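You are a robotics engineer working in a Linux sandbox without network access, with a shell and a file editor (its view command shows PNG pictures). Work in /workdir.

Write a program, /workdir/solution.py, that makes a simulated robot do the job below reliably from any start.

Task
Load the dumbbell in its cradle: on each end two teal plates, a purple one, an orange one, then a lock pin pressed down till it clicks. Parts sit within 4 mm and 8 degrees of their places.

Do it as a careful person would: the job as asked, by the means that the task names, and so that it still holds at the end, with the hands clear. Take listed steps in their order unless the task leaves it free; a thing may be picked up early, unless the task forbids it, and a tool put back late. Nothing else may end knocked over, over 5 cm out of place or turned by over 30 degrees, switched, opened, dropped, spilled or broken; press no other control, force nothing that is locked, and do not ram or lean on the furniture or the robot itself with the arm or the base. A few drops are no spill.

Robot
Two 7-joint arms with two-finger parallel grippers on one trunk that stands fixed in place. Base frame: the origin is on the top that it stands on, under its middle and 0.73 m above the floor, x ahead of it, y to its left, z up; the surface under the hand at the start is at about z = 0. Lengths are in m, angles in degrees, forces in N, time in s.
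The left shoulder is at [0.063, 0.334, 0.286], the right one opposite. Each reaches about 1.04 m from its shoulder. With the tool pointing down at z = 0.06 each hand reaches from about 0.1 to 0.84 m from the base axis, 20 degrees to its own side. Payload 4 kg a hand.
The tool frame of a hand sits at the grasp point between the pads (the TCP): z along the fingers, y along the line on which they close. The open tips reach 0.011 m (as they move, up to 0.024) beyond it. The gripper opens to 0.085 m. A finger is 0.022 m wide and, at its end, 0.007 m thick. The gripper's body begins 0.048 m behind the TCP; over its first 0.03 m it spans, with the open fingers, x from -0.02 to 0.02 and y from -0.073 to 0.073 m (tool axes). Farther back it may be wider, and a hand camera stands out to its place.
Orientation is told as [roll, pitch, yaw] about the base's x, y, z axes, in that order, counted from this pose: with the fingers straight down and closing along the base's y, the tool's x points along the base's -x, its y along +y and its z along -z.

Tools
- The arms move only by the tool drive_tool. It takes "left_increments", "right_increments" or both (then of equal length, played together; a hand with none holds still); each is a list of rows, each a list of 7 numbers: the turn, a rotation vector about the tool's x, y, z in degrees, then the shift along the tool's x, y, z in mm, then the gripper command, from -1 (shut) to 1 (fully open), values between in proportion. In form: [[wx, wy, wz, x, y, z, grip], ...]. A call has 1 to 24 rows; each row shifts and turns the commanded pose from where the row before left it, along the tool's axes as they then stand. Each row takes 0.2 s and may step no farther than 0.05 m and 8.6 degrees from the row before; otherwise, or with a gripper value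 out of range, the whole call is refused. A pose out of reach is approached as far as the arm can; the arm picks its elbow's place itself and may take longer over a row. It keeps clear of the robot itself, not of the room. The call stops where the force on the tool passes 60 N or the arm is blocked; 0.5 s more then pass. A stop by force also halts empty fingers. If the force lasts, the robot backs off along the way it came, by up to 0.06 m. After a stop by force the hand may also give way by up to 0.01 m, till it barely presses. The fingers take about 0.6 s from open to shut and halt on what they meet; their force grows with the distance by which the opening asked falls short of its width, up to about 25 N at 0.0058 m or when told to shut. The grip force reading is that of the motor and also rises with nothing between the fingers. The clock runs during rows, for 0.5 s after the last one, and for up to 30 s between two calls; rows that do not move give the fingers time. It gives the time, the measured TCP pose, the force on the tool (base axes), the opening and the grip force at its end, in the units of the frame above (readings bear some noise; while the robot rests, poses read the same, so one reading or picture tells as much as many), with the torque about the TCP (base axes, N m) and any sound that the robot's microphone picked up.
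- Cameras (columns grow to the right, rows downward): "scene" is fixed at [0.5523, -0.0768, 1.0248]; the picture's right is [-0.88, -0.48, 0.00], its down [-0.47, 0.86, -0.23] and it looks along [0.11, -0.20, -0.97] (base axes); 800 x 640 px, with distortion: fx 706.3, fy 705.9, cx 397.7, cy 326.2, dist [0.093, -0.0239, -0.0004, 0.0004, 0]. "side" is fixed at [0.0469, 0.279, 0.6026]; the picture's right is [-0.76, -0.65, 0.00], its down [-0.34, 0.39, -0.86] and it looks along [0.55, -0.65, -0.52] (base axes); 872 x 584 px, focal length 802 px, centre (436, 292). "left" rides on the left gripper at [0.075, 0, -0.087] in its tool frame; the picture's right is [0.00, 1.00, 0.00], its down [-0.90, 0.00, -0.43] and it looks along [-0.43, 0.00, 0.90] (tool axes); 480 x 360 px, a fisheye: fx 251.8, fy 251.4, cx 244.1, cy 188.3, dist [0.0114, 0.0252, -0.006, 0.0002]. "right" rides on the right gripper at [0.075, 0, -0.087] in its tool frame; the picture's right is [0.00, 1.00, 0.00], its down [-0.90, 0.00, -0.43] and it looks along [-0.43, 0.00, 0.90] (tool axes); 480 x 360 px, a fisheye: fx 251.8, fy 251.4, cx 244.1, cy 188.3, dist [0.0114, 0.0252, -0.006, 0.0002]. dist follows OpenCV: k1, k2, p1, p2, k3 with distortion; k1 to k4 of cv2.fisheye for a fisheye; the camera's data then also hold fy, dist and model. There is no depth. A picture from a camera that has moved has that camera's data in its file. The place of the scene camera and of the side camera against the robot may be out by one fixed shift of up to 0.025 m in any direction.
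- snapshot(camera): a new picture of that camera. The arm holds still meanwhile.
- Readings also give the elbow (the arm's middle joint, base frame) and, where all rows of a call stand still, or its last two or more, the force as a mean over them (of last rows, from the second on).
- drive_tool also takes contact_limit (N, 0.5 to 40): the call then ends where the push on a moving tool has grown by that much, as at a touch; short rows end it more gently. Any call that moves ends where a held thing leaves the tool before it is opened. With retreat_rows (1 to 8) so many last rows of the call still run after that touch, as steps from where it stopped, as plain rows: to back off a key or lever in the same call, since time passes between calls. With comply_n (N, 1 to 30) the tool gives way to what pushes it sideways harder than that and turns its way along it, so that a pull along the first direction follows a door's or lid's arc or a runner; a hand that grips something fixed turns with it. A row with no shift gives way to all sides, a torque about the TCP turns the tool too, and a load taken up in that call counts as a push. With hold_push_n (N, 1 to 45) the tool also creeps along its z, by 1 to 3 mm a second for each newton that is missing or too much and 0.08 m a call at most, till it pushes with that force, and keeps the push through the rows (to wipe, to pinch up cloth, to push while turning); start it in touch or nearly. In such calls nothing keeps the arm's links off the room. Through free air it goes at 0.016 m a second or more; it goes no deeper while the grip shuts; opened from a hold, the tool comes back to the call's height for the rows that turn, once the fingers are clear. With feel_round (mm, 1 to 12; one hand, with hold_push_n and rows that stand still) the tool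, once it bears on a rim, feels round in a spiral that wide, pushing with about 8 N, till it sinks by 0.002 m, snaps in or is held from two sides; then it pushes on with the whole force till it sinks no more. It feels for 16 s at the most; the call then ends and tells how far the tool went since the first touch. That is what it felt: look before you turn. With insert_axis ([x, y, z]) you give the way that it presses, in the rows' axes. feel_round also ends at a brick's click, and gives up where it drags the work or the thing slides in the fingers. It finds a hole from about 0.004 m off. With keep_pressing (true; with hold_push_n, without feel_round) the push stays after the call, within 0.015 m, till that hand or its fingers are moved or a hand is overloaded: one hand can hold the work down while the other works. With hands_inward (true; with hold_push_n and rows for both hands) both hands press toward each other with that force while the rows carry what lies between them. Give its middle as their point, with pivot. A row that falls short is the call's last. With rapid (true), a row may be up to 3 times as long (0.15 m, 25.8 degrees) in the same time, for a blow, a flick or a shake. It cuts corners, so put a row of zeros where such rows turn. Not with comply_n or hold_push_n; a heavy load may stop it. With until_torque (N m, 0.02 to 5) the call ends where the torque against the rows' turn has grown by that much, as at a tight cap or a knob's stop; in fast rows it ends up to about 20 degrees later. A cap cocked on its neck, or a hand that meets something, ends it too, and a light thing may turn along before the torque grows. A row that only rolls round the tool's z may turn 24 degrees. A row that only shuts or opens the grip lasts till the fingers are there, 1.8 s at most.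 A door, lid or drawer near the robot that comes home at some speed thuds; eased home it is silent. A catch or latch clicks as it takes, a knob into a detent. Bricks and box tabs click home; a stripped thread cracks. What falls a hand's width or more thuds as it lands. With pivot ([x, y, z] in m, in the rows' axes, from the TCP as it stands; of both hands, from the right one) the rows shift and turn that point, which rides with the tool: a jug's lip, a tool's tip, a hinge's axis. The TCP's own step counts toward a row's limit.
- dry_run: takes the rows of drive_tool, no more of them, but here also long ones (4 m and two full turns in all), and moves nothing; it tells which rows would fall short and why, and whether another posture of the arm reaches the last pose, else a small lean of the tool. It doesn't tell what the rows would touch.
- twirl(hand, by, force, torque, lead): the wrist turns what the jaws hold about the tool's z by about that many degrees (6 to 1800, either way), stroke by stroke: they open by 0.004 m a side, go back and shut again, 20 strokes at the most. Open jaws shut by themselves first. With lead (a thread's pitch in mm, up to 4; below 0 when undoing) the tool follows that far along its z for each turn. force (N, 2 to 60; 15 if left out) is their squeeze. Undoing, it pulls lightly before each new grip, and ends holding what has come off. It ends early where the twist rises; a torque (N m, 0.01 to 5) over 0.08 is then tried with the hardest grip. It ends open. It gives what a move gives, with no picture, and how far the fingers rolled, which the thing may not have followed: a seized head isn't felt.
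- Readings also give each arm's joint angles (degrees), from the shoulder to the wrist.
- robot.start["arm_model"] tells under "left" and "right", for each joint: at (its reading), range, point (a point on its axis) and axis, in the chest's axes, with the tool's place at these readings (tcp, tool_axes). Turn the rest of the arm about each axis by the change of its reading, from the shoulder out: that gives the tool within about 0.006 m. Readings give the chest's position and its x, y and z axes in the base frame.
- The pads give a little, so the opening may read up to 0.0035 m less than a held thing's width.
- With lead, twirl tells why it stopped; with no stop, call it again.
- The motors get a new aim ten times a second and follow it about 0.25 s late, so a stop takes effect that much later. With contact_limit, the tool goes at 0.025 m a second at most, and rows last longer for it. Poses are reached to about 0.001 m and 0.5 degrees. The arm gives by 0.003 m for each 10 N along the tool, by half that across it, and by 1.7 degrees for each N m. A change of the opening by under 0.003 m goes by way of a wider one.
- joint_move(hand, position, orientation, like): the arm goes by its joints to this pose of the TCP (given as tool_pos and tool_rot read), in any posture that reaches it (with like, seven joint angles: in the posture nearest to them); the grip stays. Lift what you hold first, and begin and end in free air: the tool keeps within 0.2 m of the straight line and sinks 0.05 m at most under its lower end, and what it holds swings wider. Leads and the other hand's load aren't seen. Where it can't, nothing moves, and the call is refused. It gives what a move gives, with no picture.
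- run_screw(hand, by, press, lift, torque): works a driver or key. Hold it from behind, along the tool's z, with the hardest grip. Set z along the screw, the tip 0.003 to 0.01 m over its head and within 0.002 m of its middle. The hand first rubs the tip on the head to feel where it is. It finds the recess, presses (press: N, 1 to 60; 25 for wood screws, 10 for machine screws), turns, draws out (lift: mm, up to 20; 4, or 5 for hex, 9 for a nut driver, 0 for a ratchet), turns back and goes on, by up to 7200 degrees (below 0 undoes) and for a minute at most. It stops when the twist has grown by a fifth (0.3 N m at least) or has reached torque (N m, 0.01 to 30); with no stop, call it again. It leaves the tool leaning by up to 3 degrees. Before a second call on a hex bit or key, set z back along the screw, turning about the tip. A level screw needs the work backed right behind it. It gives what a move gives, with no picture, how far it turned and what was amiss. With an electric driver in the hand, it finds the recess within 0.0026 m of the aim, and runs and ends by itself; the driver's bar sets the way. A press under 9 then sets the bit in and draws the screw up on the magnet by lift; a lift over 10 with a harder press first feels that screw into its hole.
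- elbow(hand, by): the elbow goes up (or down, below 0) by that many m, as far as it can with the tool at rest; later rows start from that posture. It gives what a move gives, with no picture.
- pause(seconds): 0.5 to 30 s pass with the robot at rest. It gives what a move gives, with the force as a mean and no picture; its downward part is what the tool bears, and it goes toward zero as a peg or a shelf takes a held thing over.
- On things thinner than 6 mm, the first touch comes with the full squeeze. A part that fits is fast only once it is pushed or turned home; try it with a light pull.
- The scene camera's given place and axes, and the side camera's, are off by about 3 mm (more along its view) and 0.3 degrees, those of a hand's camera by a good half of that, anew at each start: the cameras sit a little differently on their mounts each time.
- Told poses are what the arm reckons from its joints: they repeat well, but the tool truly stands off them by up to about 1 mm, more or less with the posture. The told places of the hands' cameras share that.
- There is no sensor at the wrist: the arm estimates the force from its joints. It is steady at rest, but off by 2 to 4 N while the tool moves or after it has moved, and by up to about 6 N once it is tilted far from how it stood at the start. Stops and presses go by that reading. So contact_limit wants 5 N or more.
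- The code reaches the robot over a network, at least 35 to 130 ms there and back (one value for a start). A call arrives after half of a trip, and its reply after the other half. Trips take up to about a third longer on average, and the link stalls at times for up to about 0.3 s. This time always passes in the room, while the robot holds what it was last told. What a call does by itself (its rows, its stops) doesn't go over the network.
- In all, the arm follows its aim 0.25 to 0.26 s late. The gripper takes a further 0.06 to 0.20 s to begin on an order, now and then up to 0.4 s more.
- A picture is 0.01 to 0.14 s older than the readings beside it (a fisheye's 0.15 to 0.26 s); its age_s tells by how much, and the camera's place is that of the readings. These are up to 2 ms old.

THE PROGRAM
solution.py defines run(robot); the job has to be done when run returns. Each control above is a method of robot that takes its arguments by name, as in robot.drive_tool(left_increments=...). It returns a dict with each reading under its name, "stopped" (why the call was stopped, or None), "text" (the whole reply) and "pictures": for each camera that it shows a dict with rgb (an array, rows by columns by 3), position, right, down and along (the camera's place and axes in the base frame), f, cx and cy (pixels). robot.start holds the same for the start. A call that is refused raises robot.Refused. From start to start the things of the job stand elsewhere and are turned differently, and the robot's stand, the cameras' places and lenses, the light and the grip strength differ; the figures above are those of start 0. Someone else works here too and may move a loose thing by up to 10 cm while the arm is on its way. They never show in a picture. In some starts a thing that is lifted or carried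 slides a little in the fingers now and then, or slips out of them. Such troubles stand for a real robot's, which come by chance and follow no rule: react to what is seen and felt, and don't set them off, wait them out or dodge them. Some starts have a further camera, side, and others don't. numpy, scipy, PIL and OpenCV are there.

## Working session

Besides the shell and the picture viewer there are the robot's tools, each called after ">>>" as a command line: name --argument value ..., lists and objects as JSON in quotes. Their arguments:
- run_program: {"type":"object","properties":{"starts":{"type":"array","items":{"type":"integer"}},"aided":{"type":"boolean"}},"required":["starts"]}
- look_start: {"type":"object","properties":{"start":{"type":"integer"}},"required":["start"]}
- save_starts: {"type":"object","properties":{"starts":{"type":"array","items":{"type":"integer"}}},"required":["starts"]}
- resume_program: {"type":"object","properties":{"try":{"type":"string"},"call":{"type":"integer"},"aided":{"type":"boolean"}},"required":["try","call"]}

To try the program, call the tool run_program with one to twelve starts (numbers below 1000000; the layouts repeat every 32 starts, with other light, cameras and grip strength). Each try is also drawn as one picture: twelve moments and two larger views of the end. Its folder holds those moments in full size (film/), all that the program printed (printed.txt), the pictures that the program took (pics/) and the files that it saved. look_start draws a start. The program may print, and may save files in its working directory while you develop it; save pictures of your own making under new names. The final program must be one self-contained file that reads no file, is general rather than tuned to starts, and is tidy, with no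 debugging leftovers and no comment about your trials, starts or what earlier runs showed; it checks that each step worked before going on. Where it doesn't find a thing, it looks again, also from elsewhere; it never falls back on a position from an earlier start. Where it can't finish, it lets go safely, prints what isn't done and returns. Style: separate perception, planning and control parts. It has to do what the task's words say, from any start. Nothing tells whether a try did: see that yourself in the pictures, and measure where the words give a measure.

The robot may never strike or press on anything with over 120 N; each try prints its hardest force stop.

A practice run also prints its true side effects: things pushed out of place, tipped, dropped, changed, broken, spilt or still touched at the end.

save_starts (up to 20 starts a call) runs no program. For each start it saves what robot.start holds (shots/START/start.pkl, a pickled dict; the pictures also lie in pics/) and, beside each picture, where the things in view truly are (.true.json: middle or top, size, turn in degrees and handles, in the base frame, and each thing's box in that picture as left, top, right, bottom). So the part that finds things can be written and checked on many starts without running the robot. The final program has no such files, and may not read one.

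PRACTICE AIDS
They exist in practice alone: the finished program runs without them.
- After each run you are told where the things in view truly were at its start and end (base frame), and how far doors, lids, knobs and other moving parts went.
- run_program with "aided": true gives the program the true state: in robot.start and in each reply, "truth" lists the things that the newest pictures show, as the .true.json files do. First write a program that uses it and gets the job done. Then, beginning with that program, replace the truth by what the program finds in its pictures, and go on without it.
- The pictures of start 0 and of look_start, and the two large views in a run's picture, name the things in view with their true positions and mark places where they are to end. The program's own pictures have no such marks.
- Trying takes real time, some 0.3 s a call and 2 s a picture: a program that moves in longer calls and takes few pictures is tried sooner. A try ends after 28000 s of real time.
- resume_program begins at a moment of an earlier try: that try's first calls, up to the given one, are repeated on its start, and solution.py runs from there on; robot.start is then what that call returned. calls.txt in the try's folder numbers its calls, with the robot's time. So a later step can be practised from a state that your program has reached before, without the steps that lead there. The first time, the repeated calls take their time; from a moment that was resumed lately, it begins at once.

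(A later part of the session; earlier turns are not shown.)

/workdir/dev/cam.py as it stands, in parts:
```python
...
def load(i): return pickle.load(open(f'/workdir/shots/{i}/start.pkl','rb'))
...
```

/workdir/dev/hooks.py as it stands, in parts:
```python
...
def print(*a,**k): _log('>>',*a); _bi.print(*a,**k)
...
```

>>> run_program --starts '[268,269,270,271,272,273,274,275,276,277,278,279]'

```text
start 268: the program ran to its end; ended at 727 s after 398 calls; force stops 0; side effects: none; picture: runs/029_start268/film.png
truly, at the start (base frame, m): dumbbell bar middle [0.578, -0.33, 0.032], turned 180.0 degrees; large weight plate middle [0.272, -0.222, 0.054], turned -94.0 degrees; large weight plate middle [0.362, -0.227, 0.054], turned -94.0 degrees; medium weight plate middle [0.317, -0.225, 0.044], turned -94.0 degrees; small weight plate middle [0.227, -0.219, 0.037], turned -94.0 degrees; large weight plate middle [0.71, -0.211, 0.054], turned -91.0 degrees; large weight plate middle [0.845, -0.214, 0.054], turned -91.0 degrees; medium weight plate middle [0.755, -0.212, 0.044], turned -91.0 degrees; small weight plate middle [0.8, -0.213, 0.037], turned -91.0 degrees; lock pin middle [0.509, -0.235, 0.009], turned 174.0 degrees; lock pin middle [0.657, -0.153, 0.021], turned -112.0 degrees; dumbbell leaflet middle [0.476, -0.615, 0.133], turned -175.0 degrees; bar rest middle [0.578, -0.33, 0.019], turned 180.0 degrees; plate rack middle [0.317, -0.225, 0.019], turned 176.0 degrees
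truly, at the end (base frame, m): dumbbell bar middle [0.539, -0.415, 0.059], turned 180.0 degrees; large weight plate middle [0.468, -0.415, 0.058], turned -90.0 degrees; large weight plate middle [0.479, -0.415, 0.058], turned -90.0 degrees; medium weight plate middle [0.457, -0.415, 0.058], turned -90.0 degrees; small weight plate middle [0.448, -0.415, 0.058], turned 90.0 degrees; large weight plate middle [0.599, -0.415, 0.058], turned -90.0 degrees; large weight plate middle [0.61, -0.415, 0.058], turned -90.0 degrees; medium weight plate middle [0.621, -0.415, 0.058], turned -90.0 degrees; small weight plate middle [0.63, -0.415, 0.058], turned -90.0 degrees; lock pin middle [0.644, -0.415, 0.064], turned -164.0 degrees; lock pin middle [0.433, -0.415, 0.065], turned 143.0 degrees; plate rack middle [0.316, -0.224, 0.019], turned 177.0 degrees; dumbbell leaflet middle [0.476, -0.615, 0.133], turned -175.0 degrees; bar rest middle [0.578, -0.33, 0.019], turned 180.0 degrees
Setback: the right arm was stopped: stopped in row 24 (right hand): the held thing left the tool; the commanded pose is now the measured one.
The dumbbell is loaded and locked.

start 269: the program ran to its end; ended at 596 s after 337 calls; force stops 0; side effects: none; picture: runs/029_start269/film.png
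truly, at the start (base frame, m): dumbbell bar middle [0.542, -0.353, 0.031], turned -82.0 degrees; large weight plate middle [0.301, -0.246, 0.054], turned -104.0 degrees; large weight plate middle [0.388, -0.268, 0.054], turned -104.0 degrees; medium weight plate middle [0.344, -0.257, 0.044], turned -104.0 degrees; small weight plate middle [0.257, -0.235, 0.037], turned -104.0 degrees; large weight plate middle [0.701, -0.19, 0.054], turned -91.0 degrees; large weight plate middle [0.836, -0.192, 0.054], turned -91.0 degrees; medium weight plate middle [0.746, -0.191, 0.044], turned -91.0 degrees; small weight plate middle [0.791, -0.191, 0.037], turned -91.0 degrees; lock pin middle [0.477, -0.169, 0.021], turned -136.0 degrees; lock pin middle [0.722, -0.31, 0.021], turned -124.0 degrees; dumbbell leaflet middle [0.511, -0.605, 0.133], turned 176.0 degrees; bar rest middle [0.54, -0.305, 0.019], turned 180.0 degrees; plate rack middle [0.344, -0.257, 0.019], turned 166.0 degrees
truly, at the end (base frame, m): dumbbell bar middle [0.54, -0.415, 0.059], turned 180.0 degrees; large weight plate middle [0.469, -0.415, 0.058], turned -90.0 degrees; large weight plate middle [0.48, -0.415, 0.058], turned -90.0 degrees; medium weight plate middle [0.458, -0.415, 0.058], turned -90.0 degrees; small weight plate middle [0.449, -0.415, 0.058], turned -90.0 degrees; large weight plate middle [0.6, -0.415, 0.058], turned -90.0 degrees; large weight plate middle [0.611, -0.415, 0.058], turned -90.0 degrees; medium weight plate middle [0.622, -0.415, 0.058], turned -90.0 degrees; small weight plate middle [0.631, -0.415, 0.058], turned -90.0 degrees; lock pin middle [0.645, -0.415, 0.064], turned 134.0 degrees; lock pin middle [0.434, -0.415, 0.065], turned 161.0 degrees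; plate rack middle [0.344, -0.257, 0.019], turned 166.0 degrees; dumbbell leaflet middle [0.511, -0.605, 0.133], turned 176.0 degrees; bar rest middle [0.54, -0.305, 0.019], turned 180.0 degrees
The dumbbell is loaded and locked.

start 270: the program ran to its end; ended at 712 s after 409 calls; force stops 0; side effects: none; picture: runs/029_start270/film.png
truly, at the start (base frame, m): dumbbell bar middle [0.419, -0.344, 0.02], turned -150.0 degrees; large weight plate middle [0.271, -0.214, 0.054], turned -90.0 degrees; large weight plate middle [0.361, -0.214, 0.054], turned -90.0 degrees; medium weight plate middle [0.316, -0.214, 0.044], turned -90.0 degrees; small weight plate middle [0.226, -0.213, 0.037], turned -90.0 degrees; large weight plate middle [0.678, -0.219, 0.054], turned -97.0 degrees; large weight plate middle [0.812, -0.234, 0.054], turned -97.0 degrees; medium weight plate middle [0.723, -0.224, 0.044], turned -97.0 degrees; small weight plate middle [0.767, -0.229, 0.037], turned -97.0 degrees; lock pin middle [0.475, -0.203, 0.021], turned -91.0 degrees; lock pin middle [0.707, -0.359, 0.021], turned 116.0 degrees; dumbbell leaflet middle [0.442, -0.63, 0.133], turned 168.0 degrees; bar rest middle [0.599, -0.325, 0.019], turned -177.0 degrees; plate rack middle [0.316, -0.214, 0.019], turned 180.0 degrees
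truly, at the end (base frame, m): dumbbell bar middle [0.538, -0.415, 0.059], turned 0.0 degrees; large weight plate middle [0.467, -0.415, 0.058], turned -90.0 degrees; large weight plate middle [0.478, -0.415, 0.058], turned -90.0 degrees; medium weight plate middle [0.456, -0.415, 0.058], turned -90.0 degrees; small weight plate middle [0.447, -0.415, 0.058], turned -90.0 degrees; large weight plate middle [0.598, -0.415, 0.058], turned -90.0 degrees; large weight plate middle [0.609, -0.415, 0.058], turned -90.0 degrees; medium weight plate middle [0.62, -0.415, 0.058], turned -90.0 degrees; small weight plate middle [0.629, -0.415, 0.058], turned -90.0 degrees; lock pin middle [0.432, -0.415, 0.064], turned 148.0 degrees; lock pin middle [0.643, -0.415, 0.064], turned 86.0 degrees; plate rack middle [0.316, -0.214, 0.019], turned 180.0 degrees; dumbbell leaflet middle [0.442, -0.63, 0.133], turned 168.0 degrees
Setback: the right arm was stopped: stopped in row 6 (right hand): the held thing left the tool; the commanded pose is now the measured one.
Setback: the right arm was stopped: stopped in row 6 (right hand): the held thing left the tool; the commanded pose is now the measured one.
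The dumbbell is loaded and locked.

start 271: the program ran to its end; ended at 770 s after 432 calls; force stops 0; side effects: none; picture: runs/029_start271/film.png
truly, at the start (base frame, m): dumbbell bar middle [0.572, -0.336, 0.02], turned -174.0 degrees; large weight plate middle [0.39, -0.193, 0.054], turned -92.0 degrees; large weight plate middle [0.48, -0.195, 0.054], turned -92.0 degrees; medium weight plate middle [0.435, -0.194, 0.044], turned -92.0 degrees; small weight plate middle [0.345, -0.191, 0.037], turned -92.0 degrees; large weight plate middle [0.68, -0.204, 0.054], turned -85.0 degrees; large weight plate middle [0.814, -0.193, 0.054], turned -85.0 degrees; medium weight plate middle [0.725, -0.201, 0.044], turned -85.0 degrees; small weight plate middle [0.77, -0.197, 0.037], turned -85.0 degrees; lock pin middle [0.515, -0.222, 0.019], turned -86.0 degrees; lock pin middle [0.632, -0.278, 0.021], turned -104.0 degrees; dumbbell leaflet middle [0.469, -0.621, 0.133], turned 169.0 degrees; plate rack middle [0.435, -0.194, 0.019], turned 178.0 degrees; bar rest middle [0.54, -0.29, 0.019], turned -178.0 degrees
truly, at the end (base frame, m): dumbbell bar middle [0.54, -0.415, 0.059], turned -180.0 degrees; large weight plate middle [0.481, -0.415, 0.058], turned -90.0 degrees; large weight plate middle [0.469, -0.415, 0.058], turned -90.0 degrees; medium weight plate middle [0.458, -0.415, 0.058], turned -90.0 degrees; small weight plate middle [0.449, -0.415, 0.058], turned -90.0 degrees; large weight plate middle [0.6, -0.415, 0.058], turned -90.0 degrees; large weight plate middle [0.612, -0.415, 0.058], turned 90.0 degrees; medium weight plate middle [0.622, -0.415, 0.058], turned 90.0 degrees; small weight plate middle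 [0.631, -0.415, 0.058], turned -90.0 degrees; lock pin middle [0.646, -0.415, 0.064], turned 112.0 degrees; lock pin middle [0.435, -0.415, 0.064], turned 166.0 degrees; plate rack middle [0.435, -0.194, 0.019], turned 178.0 degrees; dumbbell leaflet middle [0.468, -0.622, 0.133], turned 169.0 degrees; bar rest middle [0.54, -0.29, 0.019], turned -178.0 degrees
Setback: the right arm was stopped: stopped in row 21 (right hand): the held thing left the tool; the commanded pose is now the measured one.
The dumbbell is loaded and locked.

start 272: the program ran to its end; ended at 840 s after 478 calls; force stops 0; side effects: none; picture: runs/029_start272/film.png
truly, at the start (base frame, m): dumbbell bar middle [0.622, -0.333, 0.02], turned -178.0 degrees; large weight plate middle [0.288, -0.239, 0.054], turned -73.0 degrees; large weight plate middle [0.374, -0.212, 0.054], turned -73.0 degrees; medium weight plate middle [0.331, -0.225, 0.044], turned -73.0 degrees; small weight plate middle [0.245, -0.252, 0.037], turned -73.0 degrees; large weight plate middle [0.695, -0.225, 0.054], turned -90.0 degrees; large weight plate middle [0.83, -0.225, 0.054], turned -90.0 degrees; medium weight plate middle [0.74, -0.225, 0.044], turned -90.0 degrees; small weight plate middle [0.785, -0.225, 0.037], turned -90.0 degrees; lock pin middle [0.469, -0.217, 0.009], turned -174.0 degrees; lock pin middle [0.711, -0.155, 0.021], turned 157.0 degrees; dumbbell leaflet middle [0.446, -0.621, 0.133], turned -178.0 degrees; bar rest middle [0.533, -0.284, 0.019], turned 180.0 degrees; plate rack middle [0.74, -0.225, 0.019], turned 180.0 degrees; plate rack middle [0.331, -0.225, 0.019], turned -163.0 degrees
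truly, at the end (base frame, m): dumbbell bar middle [0.542, -0.415, 0.059], turned 180.0 degrees; large weight plate middle [0.47, -0.415, 0.058], turned -90.0 degrees; large weight plate middle [0.482, -0.415, 0.058], turned -90.0 degrees; medium weight plate middle [0.46, -0.415, 0.058], turned -90.0 degrees; small weight plate middle [0.451, -0.415, 0.058], turned 90.0 degrees; large weight plate middle [0.601, -0.415, 0.058], turned 90.0 degrees; large weight plate middle [0.613, -0.415, 0.058], turned 90.0 degrees; medium weight plate middle [0.624, -0.415, 0.058], turned -90.0 degrees; small weight plate middle [0.633, -0.415, 0.058], turned -90.0 degrees; lock pin middle [0.647, -0.415, 0.064], turned 93.0 degrees; lock pin middle [0.436, -0.415, 0.064], turned 81.0 degrees; plate rack middle [0.33, -0.225, 0.019], turned -163.0 degrees; dumbbell leaflet middle [0.446, -0.621, 0.133], turned -178.0 degrees; bar rest middle [0.533, -0.284, 0.019], turned 180.0 degrees
Setback: the right arm was stopped: stopped in row 6 (right hand): the held thing left the tool; the commanded pose is now the measured one.
Setback: the right arm was stopped: stopped in row 6 (right hand): the held thing left the tool; the commanded pose is now the measured one.
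Setback: the right arm was stopped: stopped in row 3 (right hand): the held thing left the tool; the commanded pose is now the measured one.
Setback: the right arm was stopped: stopped in row 15 (right hand): the held thing left the tool; the commanded pose is now the measured one.
The dumbbell is loaded and locked.

start 273: the program ran to its end; ended at 705 s after 392 calls; force stops 0; side effects: none; picture: runs/029_start273/film.png
truly, at the start (base frame, m): dumbbell bar middle [0.545, -0.269, 0.025], turned -95.0 degrees; large weight plate middle [0.301, -0.233, 0.054], turned -94.0 degrees; large weight plate middle [0.391, -0.24, 0.054], turned -94.0 degrees; medium weight plate middle [0.346, -0.236, 0.044], turned -94.0 degrees; small weight plate middle [0.257, -0.229, 0.037], turned -94.0 degrees; large weight plate middle [0.707, -0.241, 0.054], turned -72.0 degrees; large weight plate middle [0.835, -0.199, 0.054], turned -72.0 degrees; medium weight plate middle [0.75, -0.227, 0.044], turned -72.0 degrees; small weight plate middle [0.792, -0.213, 0.037], turned -72.0 degrees; lock pin middle [0.392, -0.341, 0.021], turned -137.0 degrees; lock pin middle [0.621, -0.391, 0.021], turned -129.0 degrees; dumbbell leaflet middle [0.531, -0.644, 0.133], turned 179.0 degrees; bar rest middle [0.538, -0.305, 0.019], turned -179.0 degrees; plate rack middle [0.346, -0.236, 0.019], turned 176.0 degrees
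truly, at the end (base frame, m): dumbbell bar middle [0.539, -0.415, 0.059], turned -180.0 degrees; large weight plate middle [0.467, -0.415, 0.058], turned -91.0 degrees; large weight plate middle [0.479, -0.415, 0.058], turned -91.0 degrees; medium weight plate middle [0.456, -0.415, 0.058], turned -91.0 degrees; small weight plate middle [0.447, -0.415, 0.058], turned -91.0 degrees; large weight plate middle [0.599, -0.415, 0.058], turned -90.0 degrees; large weight plate middle [0.61, -0.415, 0.058], turned -90.0 degrees; medium weight plate middle [0.621, -0.415, 0.058], turned -90.0 degrees; small weight plate middle [0.63, -0.415, 0.058], turned -90.0 degrees; lock pin middle [0.645, -0.415, 0.065], turned 137.0 degrees; lock pin middle [0.434, -0.415, 0.065], turned -120.0 degrees; plate rack middle [0.346, -0.236, 0.019], turned 176.0 degrees; bar rest middle [0.538, -0.305, 0.019], turned -179.0 degrees
The dumbbell is loaded and locked.

start 274: the program ran to its end; ended at 619 s after 340 calls; force stops 0; side effects: none; picture: runs/029_start274/film.png
truly, at the start (base frame, m): dumbbell bar middle [0.531, -0.395, 0.029], turned -83.0 degrees; large weight plate middle [0.28, -0.277, 0.054], turned -75.0 degrees; large weight plate middle [0.367, -0.253, 0.054], turned -75.0 degrees; medium weight plate middle [0.323, -0.265, 0.044], turned -75.0 degrees; small weight plate middle [0.236, -0.289, 0.037], turned -75.0 degrees; large weight plate middle [0.682, -0.227, 0.054], turned -92.0 degrees; large weight plate middle [0.817, -0.232, 0.054], turned -92.0 degrees; medium weight plate middle [0.727, -0.228, 0.044], turned -92.0 degrees; small weight plate middle [0.772, -0.23, 0.037], turned -92.0 degrees; lock pin middle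 [0.458, -0.272, 0.021], turned -137.0 degrees; lock pin middle [0.71, -0.361, 0.021], turned 82.0 degrees; dumbbell leaflet middle [0.432, -0.688, 0.133], turned 180.0 degrees; plate rack middle [0.323, -0.265, 0.019], turned -165.0 degrees; bar rest middle [0.54, -0.305, 0.019], turned 180.0 degrees
truly, at the end (base frame, m): dumbbell bar middle [0.54, -0.415, 0.059], turned 180.0 degrees; large weight plate middle [0.469, -0.415, 0.058], turned -90.0 degrees; large weight plate middle [0.48, -0.415, 0.058], turned -90.0 degrees; medium weight plate middle [0.458, -0.415, 0.058], turned -90.0 degrees; small weight plate middle [0.449, -0.415, 0.058], turned 90.0 degrees; large weight plate middle [0.6, -0.415, 0.058], turned -90.0 degrees; large weight plate middle [0.611, -0.415, 0.058], turned -90.0 degrees; medium weight plate middle [0.622, -0.415, 0.058], turned -90.0 degrees; small weight plate middle [0.631, -0.415, 0.058], turned -90.0 degrees; lock pin middle [0.646, -0.415, 0.064], turned 152.0 degrees; lock pin middle [0.434, -0.415, 0.065], turned 9.0 degrees; plate rack middle [0.323, -0.265, 0.019], turned -165.0 degrees; bar rest middle [0.54, -0.305, 0.019], turned 180.0 degrees; dumbbell leaflet middle [0.432, -0.688, 0.133], turned 180.0 degrees
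The dumbbell is loaded and locked.

start 275: the simulator could not run this start; take another

start 276: the program ran to its end; ended at 694 s after 378 calls; force stops 0; side effects: none; picture: runs/029_start276/film.png
truly, at the start (base frame, m): dumbbell bar middle [0.504, -0.386, 0.032], turned -180.0 degrees; large weight plate middle [0.282, -0.297, 0.054], turned -86.0 degrees; large weight plate middle [0.372, -0.291, 0.054], turned -86.0 degrees; medium weight plate middle [0.327, -0.294, 0.044], turned -86.0 degrees; small weight plate middle [0.237, -0.3, 0.037], turned -86.0 degrees; large weight plate middle [0.67, -0.313, 0.054], turned -88.0 degrees; large weight plate middle [0.805, -0.309, 0.054], turned -88.0 degrees; medium weight plate middle [0.715, -0.312, 0.044], turned -88.0 degrees; small weight plate middle [0.76, -0.311, 0.037], turned -88.0 degrees; lock pin middle [0.453, -0.478, 0.021], turned -137.0 degrees; lock pin middle [0.721, -0.431, 0.021], turned -28.0 degrees; bar rest middle [0.504, -0.386, 0.019], turned -180.0 degrees; dumbbell leaflet middle [0.471, -0.751, 0.133], turned 163.0 degrees; plate rack middle [0.327, -0.294, 0.019], turned -176.0 degrees; plate rack middle [0.715, -0.312, 0.019], turned -178.0 degrees
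truly, at the end (base frame, m): dumbbell bar middle [0.54, -0.515, 0.059], turned 180.0 degrees; large weight plate middle [0.469, -0.515, 0.058], turned -90.0 degrees; large weight plate middle [0.48, -0.515, 0.058], turned 90.0 degrees; medium weight plate middle [0.458, -0.515, 0.058], turned 90.0 degrees; small weight plate middle [0.449, -0.515, 0.058], turned 90.0 degrees; large weight plate middle [0.6, -0.515, 0.058], turned -90.0 degrees; large weight plate middle [0.611, -0.515, 0.058], turned -90.0 degrees; medium weight plate middle [0.622, -0.515, 0.058], turned -90.0 degrees; small weight plate middle [0.631, -0.515, 0.058], turned -90.0 degrees; lock pin middle [0.646, -0.515, 0.064], turned -88.0 degrees; lock pin middle [0.435, -0.515, 0.064], turned -81.0 degrees; plate rack middle [0.327, -0.294, 0.019], turned -176.0 degrees; bar rest middle [0.504, -0.388, 0.019], turned 180.0 degrees
Setback: the right arm was stopped: stopped in row 15 (right hand): the held thing left the tool; the commanded pose is now the measured one.
The dumbbell is loaded and locked.

start 277: the program ran to its end; ended at 621 s after 356 calls; force stops 0; side effects: none; picture: runs/029_start277/film.png
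truly, at the start (base frame, m): dumbbell bar middle [0.513, -0.371, 0.032], turned -179.0 degrees; large weight plate middle [0.315, -0.27, 0.054], turned -92.0 degrees; large weight plate middle [0.405, -0.274, 0.054], turned -92.0 degrees; medium weight plate middle [0.36, -0.272, 0.044], turned -92.0 degrees; small weight plate middle [0.27, -0.269, 0.037], turned -92.0 degrees; large weight plate middle [0.682, -0.261, 0.054], turned -93.0 degrees; large weight plate middle [0.817, -0.268, 0.054], turned -93.0 degrees; medium weight plate middle [0.727, -0.264, 0.044], turned -93.0 degrees; small weight plate middle [0.772, -0.266, 0.037], turned -93.0 degrees; lock pin middle [0.436, -0.234, 0.021], turned 13.0 degrees; lock pin middle [0.678, -0.413, 0.021], turned -71.0 degrees; dumbbell leaflet middle [0.428, -0.686, 0.133], turned -178.0 degrees; bar rest middle [0.513, -0.371, 0.019], turned -179.0 degrees; plate rack middle [0.36, -0.272, 0.019], turned 178.0 degrees
truly, at the end (base frame, m): dumbbell bar middle [0.54, -0.465, 0.059], turned 180.0 degrees; large weight plate middle [0.468, -0.465, 0.058], turned -91.0 degrees; large weight plate middle [0.48, -0.465, 0.058], turned -91.0 degrees; medium weight plate middle [0.457, -0.465, 0.058], turned -91.0 degrees; small weight plate middle [0.448, -0.465, 0.058], turned -91.0 degrees; large weight plate middle [0.599, -0.465, 0.058], turned -90.0 degrees; large weight plate middle [0.611, -0.465, 0.058], turned -90.0 degrees; medium weight plate middle [0.622, -0.465, 0.058], turned -90.0 degrees; small weight plate middle [0.631, -0.465, 0.058], turned -90.0 degrees; lock pin middle [0.434, -0.465, 0.064], turned -92.0 degrees; lock pin middle [0.645, -0.465, 0.064], turned -162.0 degrees; plate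 rack middle [0.36, -0.272, 0.019], turned 178.0 degrees; bar rest middle [0.513, -0.371, 0.019], turned -179.0 degrees; dumbbell leaflet middle [0.428, -0.686, 0.133], turned -178.0 degrees
Setback: the right arm was stopped: stopped in row 6 (right hand): the held thing left the tool; the commanded pose is now the measured one.
The dumbbell is loaded and locked.

start 278: the program ran to its end; ended at 615 s after 341 calls; force stops 0; side effects: none; picture: runs/029_start278/film.png
truly, at the start (base frame, m): dumbbell bar middle [0.582, -0.309, 0.032], turned 177.0 degrees; large weight plate middle [0.3, -0.221, 0.054], turned -85.0 degrees; large weight plate middle [0.389, -0.213, 0.054], turned -85.0 degrees; medium weight plate middle [0.344, -0.217, 0.044], turned -85.0 degrees; small weight plate middle [0.255, -0.225, 0.037], turned -85.0 degrees; large weight plate middle [0.674, -0.219, 0.054], turned -91.0 degrees; large weight plate middle [0.809, -0.221, 0.054], turned -91.0 degrees; medium weight plate middle [0.719, -0.22, 0.044], turned -91.0 degrees; small weight plate middle [0.764, -0.22, 0.037], turned -91.0 degrees; lock pin middle [0.391, -0.323, 0.021], turned 144.0 degrees; lock pin middle [0.749, -0.284, 0.021], turned 19.0 degrees; dumbbell leaflet middle [0.484, -0.659, 0.133], turned 168.0 degrees; bar rest middle [0.582, -0.309, 0.019], turned 177.0 degrees; plate rack middle [0.344, -0.217, 0.019], turned -175.0 degrees
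truly, at the end (base frame, m): dumbbell bar middle [0.54, -0.415, 0.059], turned 180.0 degrees; large weight plate middle [0.468, -0.415, 0.058], turned -90.0 degrees; large weight plate middle [0.48, -0.415, 0.058], turned -90.0 degrees; medium weight plate middle [0.458, -0.415, 0.058], turned -90.0 degrees; small weight plate middle [0.449, -0.415, 0.058], turned -90.0 degrees; large weight plate middle [0.599, -0.415, 0.058], turned -90.0 degrees; large weight plate middle [0.611, -0.415, 0.058], turned -90.0 degrees; medium weight plate middle [0.622, -0.415, 0.058], turned -90.0 degrees; small weight plate middle [0.631, -0.415, 0.058], turned -90.0 degrees; lock pin middle [0.434, -0.415, 0.064], turned 69.0 degrees; lock pin middle [0.645, -0.415, 0.064], turned -57.0 degrees; plate rack middle [0.345, -0.217, 0.019], turned -175.0 degrees; dumbbell leaflet middle [0.484, -0.659, 0.133], turned 168.0 degrees; bar rest middle [0.582, -0.309, 0.019], turned 177.0 degrees
The dumbbell is loaded and locked.

start 279: the program ran to its end; ended at 711 s after 391 calls; force stops 0; side effects: none; picture: runs/029_start279/film.png
truly, at the start (base frame, m): dumbbell bar middle [0.546, -0.373, 0.032], turned 174.0 degrees; large weight plate middle [0.304, -0.283, 0.054], turned -84.0 degrees; large weight plate middle [0.394, -0.273, 0.054], turned -84.0 degrees; medium weight plate middle [0.349, -0.278, 0.044], turned -84.0 degrees; small weight plate middle [0.259, -0.288, 0.037], turned -84.0 degrees; large weight plate middle [0.68, -0.264, 0.054], turned -97.0 degrees; large weight plate middle [0.814, -0.28, 0.054], turned -97.0 degrees; medium weight plate middle [0.724, -0.269, 0.044], turned -97.0 degrees; small weight plate middle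 [0.769, -0.275, 0.037], turned -97.0 degrees; lock pin middle [0.432, -0.294, 0.019], turned -108.0 degrees; lock pin middle [0.71, -0.393, 0.021], turned 27.0 degrees; dumbbell leaflet middle [0.453, -0.629, 0.133], turned 173.0 degrees; bar rest middle [0.546, -0.373, 0.019], turned 174.0 degrees; plate rack middle [0.349, -0.278, 0.019], turned -174.0 degrees
truly, at the end (base frame, m): dumbbell bar middle [0.542, -0.465, 0.059], turned 180.0 degrees; large weight plate middle [0.47, -0.465, 0.058], turned -90.0 degrees; large weight plate middle [0.482, -0.465, 0.058], turned -90.0 degrees; medium weight plate middle [0.46, -0.465, 0.058], turned -90.0 degrees; small weight plate middle [0.451, -0.465, 0.058], turned -90.0 degrees; large weight plate middle [0.601, -0.465, 0.058], turned -90.0 degrees; large weight plate middle [0.613, -0.465, 0.058], turned -90.0 degrees; medium weight plate middle [0.624, -0.465, 0.058], turned -90.0 degrees; small weight plate middle [0.633, -0.465, 0.058], turned -90.0 degrees; lock pin middle [0.647, -0.465, 0.064], turned 172.0 degrees; lock pin middle [0.436, -0.465, 0.064], turned -47.0 degrees; plate rack middle [0.349, -0.278, 0.019], turned -174.0 degrees; dumbbell leaflet middle [0.453, -0.629, 0.133], turned 173.0 degrees; bar rest middle [0.546, -0.373, 0.019], turned 174.0 degrees
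Setback: the orange plate lies too badly for this grip.
The dumbbell is loaded and locked.
```

```bash
cd /workdir; for r in 023 024 025 026 028 029; do echo -n "$r: "; for d in runs/${r}_start*; do n=$(grep -c "left the tool\|slipped out" $d/printed.txt 2>/dev/null); echo -n "${d##*start}:$n "; done; echo; done; head -5 runs/029_start272/calls.txt | cut -c1-200; for s in 268 270 271 272 276 277; do echo $s; grep -n -i "left the\|stopped" runs/029_start$s/calls.txt | cut -c1-220; done
```

```text
023: 224:0 225:0 226:0 227:0 228:0 229:0 230:0 231:0 232:1 233:0 234:0 235:0 
024: 224:0 227:0 231:0 236:0 237:0 238:1 239:0 240:1 241:1 242:0 243:0 244:0 
025: 241:0 245:0 246:0 247:1 248:0 249:0 250:0 251:2 252:0 253:0 254:0 255:0 
026: 256:0 257:0 258:0 259:1 260:0 261:0 262:0 263:0 264:12 265:1 266:0 267:0 
028: 1:0 12:0 13:0 139:2 16:0 18:0 247:0 259:1 26:2 264:2 265:2 6:0 
029: 268:1 269:0 270:2 271:1 272:4 273:0 274:0 276:1 277:1 278:0 279:0 
1 3.5 s drive_tool
2 4.5 s drive_tool
3 8.0 s joint_move
4 8.8 s drive_tool
5 8.8 s snapshot
268
270
271
272
276
277
```

View /workdir/runs/029_start272/film.png

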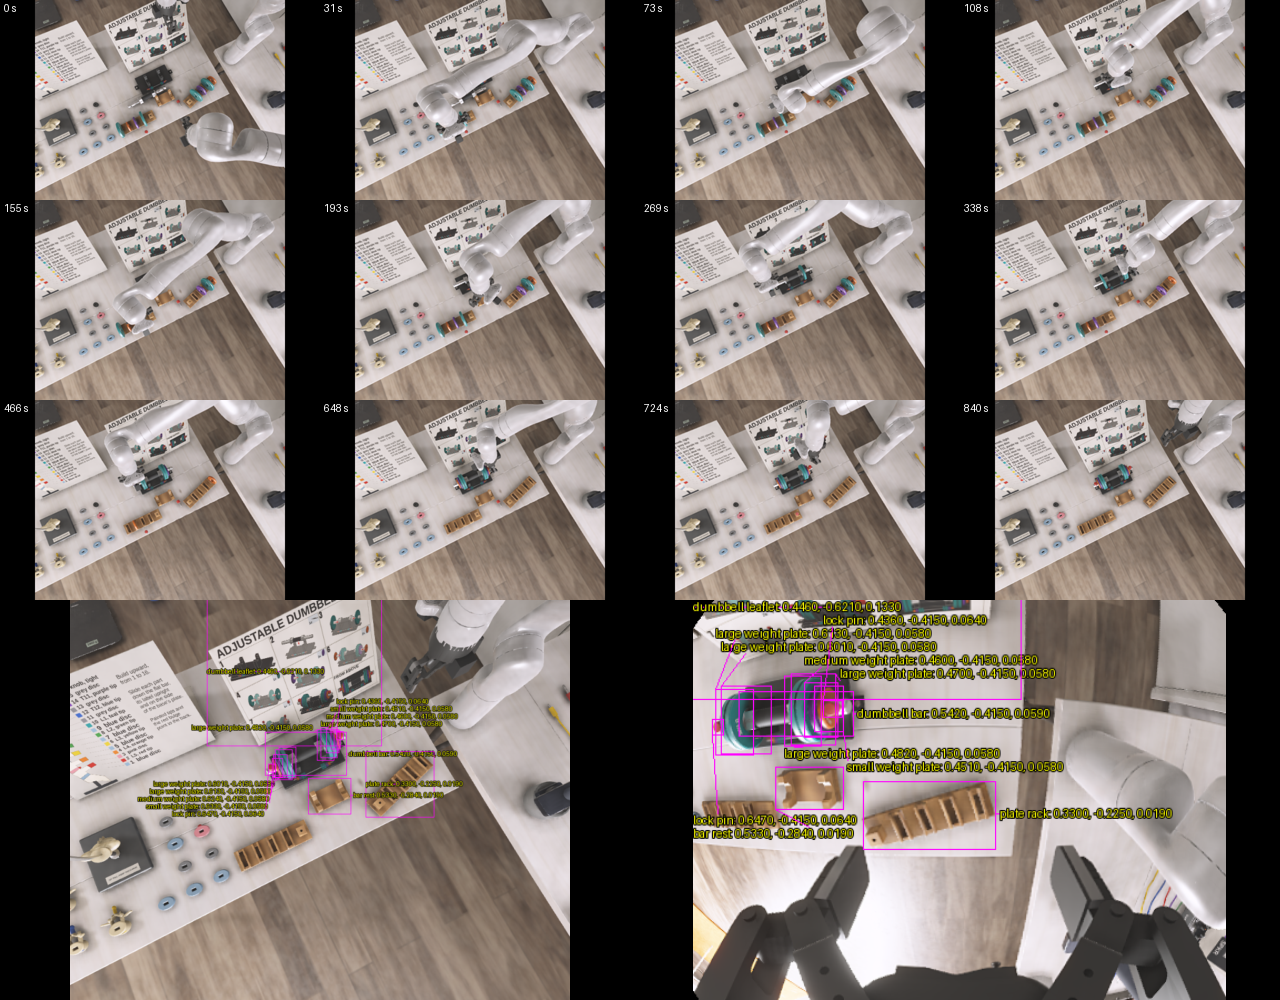

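```bash
cd /workdir && ls runs/029_start272/pics | head -6; ls runs/029_start272/pics | wc -l; cat $(ls runs/029_start272/pics/*.json | sed -n 8p) | head -c 500; echo; cat > /tmp/sv.py <<'E'
import glob,json,numpy as np,cv2
tiles=[]
for s in (268,270,271,272,276,277):
    F=sorted(glob.glob(f'runs/029_start{s}/pics/*_right.json'))
    P=np.array([json.load(open(f))['position'] for f in F])
    hi=P[:,2]>.27
    k=6;out=[]
    while k<len(F)-5:
        if hi[k:k+6].sum()>=6 and np.ptp(P[k:k+6,0])>.25:
            out.append(k);k+=6
        else: k+=1
    print(s,len(F),out,[P[k-1].round(2).tolist() for k in out])
    for k in out:
        if k<len(F)-8:
            im=cv2.imread(F[k-1][:-4]+'png');im=cv2.resize(im,(320,240));cv2.putText(im,f'{s}:{k}',(4,18),0,.6,(0,0,255),2);tiles.append(im)
while len(tiles)%5: tiles.append(tiles[0]*0)
cv2.imwrite('v/slips029.png',np.vstack([np.hstack(tiles[i:i+5]) for i in range(0,len(tiles),5)]))
E
python3 /tmp/sv.py
```

```text
000_left.json
000_left.png
000_right.json
000_right.png
000_scene.json
000_scene.png
214
{"position": [0.601, -0.2963, 0.2948], "right": [-0.005, -1.0, 0.0003], "down": [-0.9789, 0.0049, 0.2045], "along": [-0.2045, 0.0007, -0.9789], "f": 251.8, "cx": 244.1, "cy": 188.3, "fy": 251.4, "dist": [0.0114, 0.0252, -0.006, 0.0002], "model": "fisheye", "age_s": 0.206}
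268 86 [48, 80] [[0.23, -0.09, 0.14], [0.72, -0.4, 0.26]]
270 87 [40, 62, 81] [[0.31, -0.08, 0.2], [0.77, -0.23, 0.25], [0.72, -0.42, 0.24]]
271 94 [39, 88] [[0.77, -0.15, 0.22], [0.72, -0.39, 0.25]]
272 103 [20, 27, 62, 97] [[0.7, -0.15, 0.25], [0.69, -0.12, 0.24], [0.2, -0.12, 0.12], [0.73, -0.42, 0.22]]
276 81 [28, 75] [[0.27, -0.17, 0.16], [0.72, -0.52, 0.25]]
277 77 [52, 71] [[0.78, -0.23, 0.24], [0.72, -0.44, 0.26]]
```

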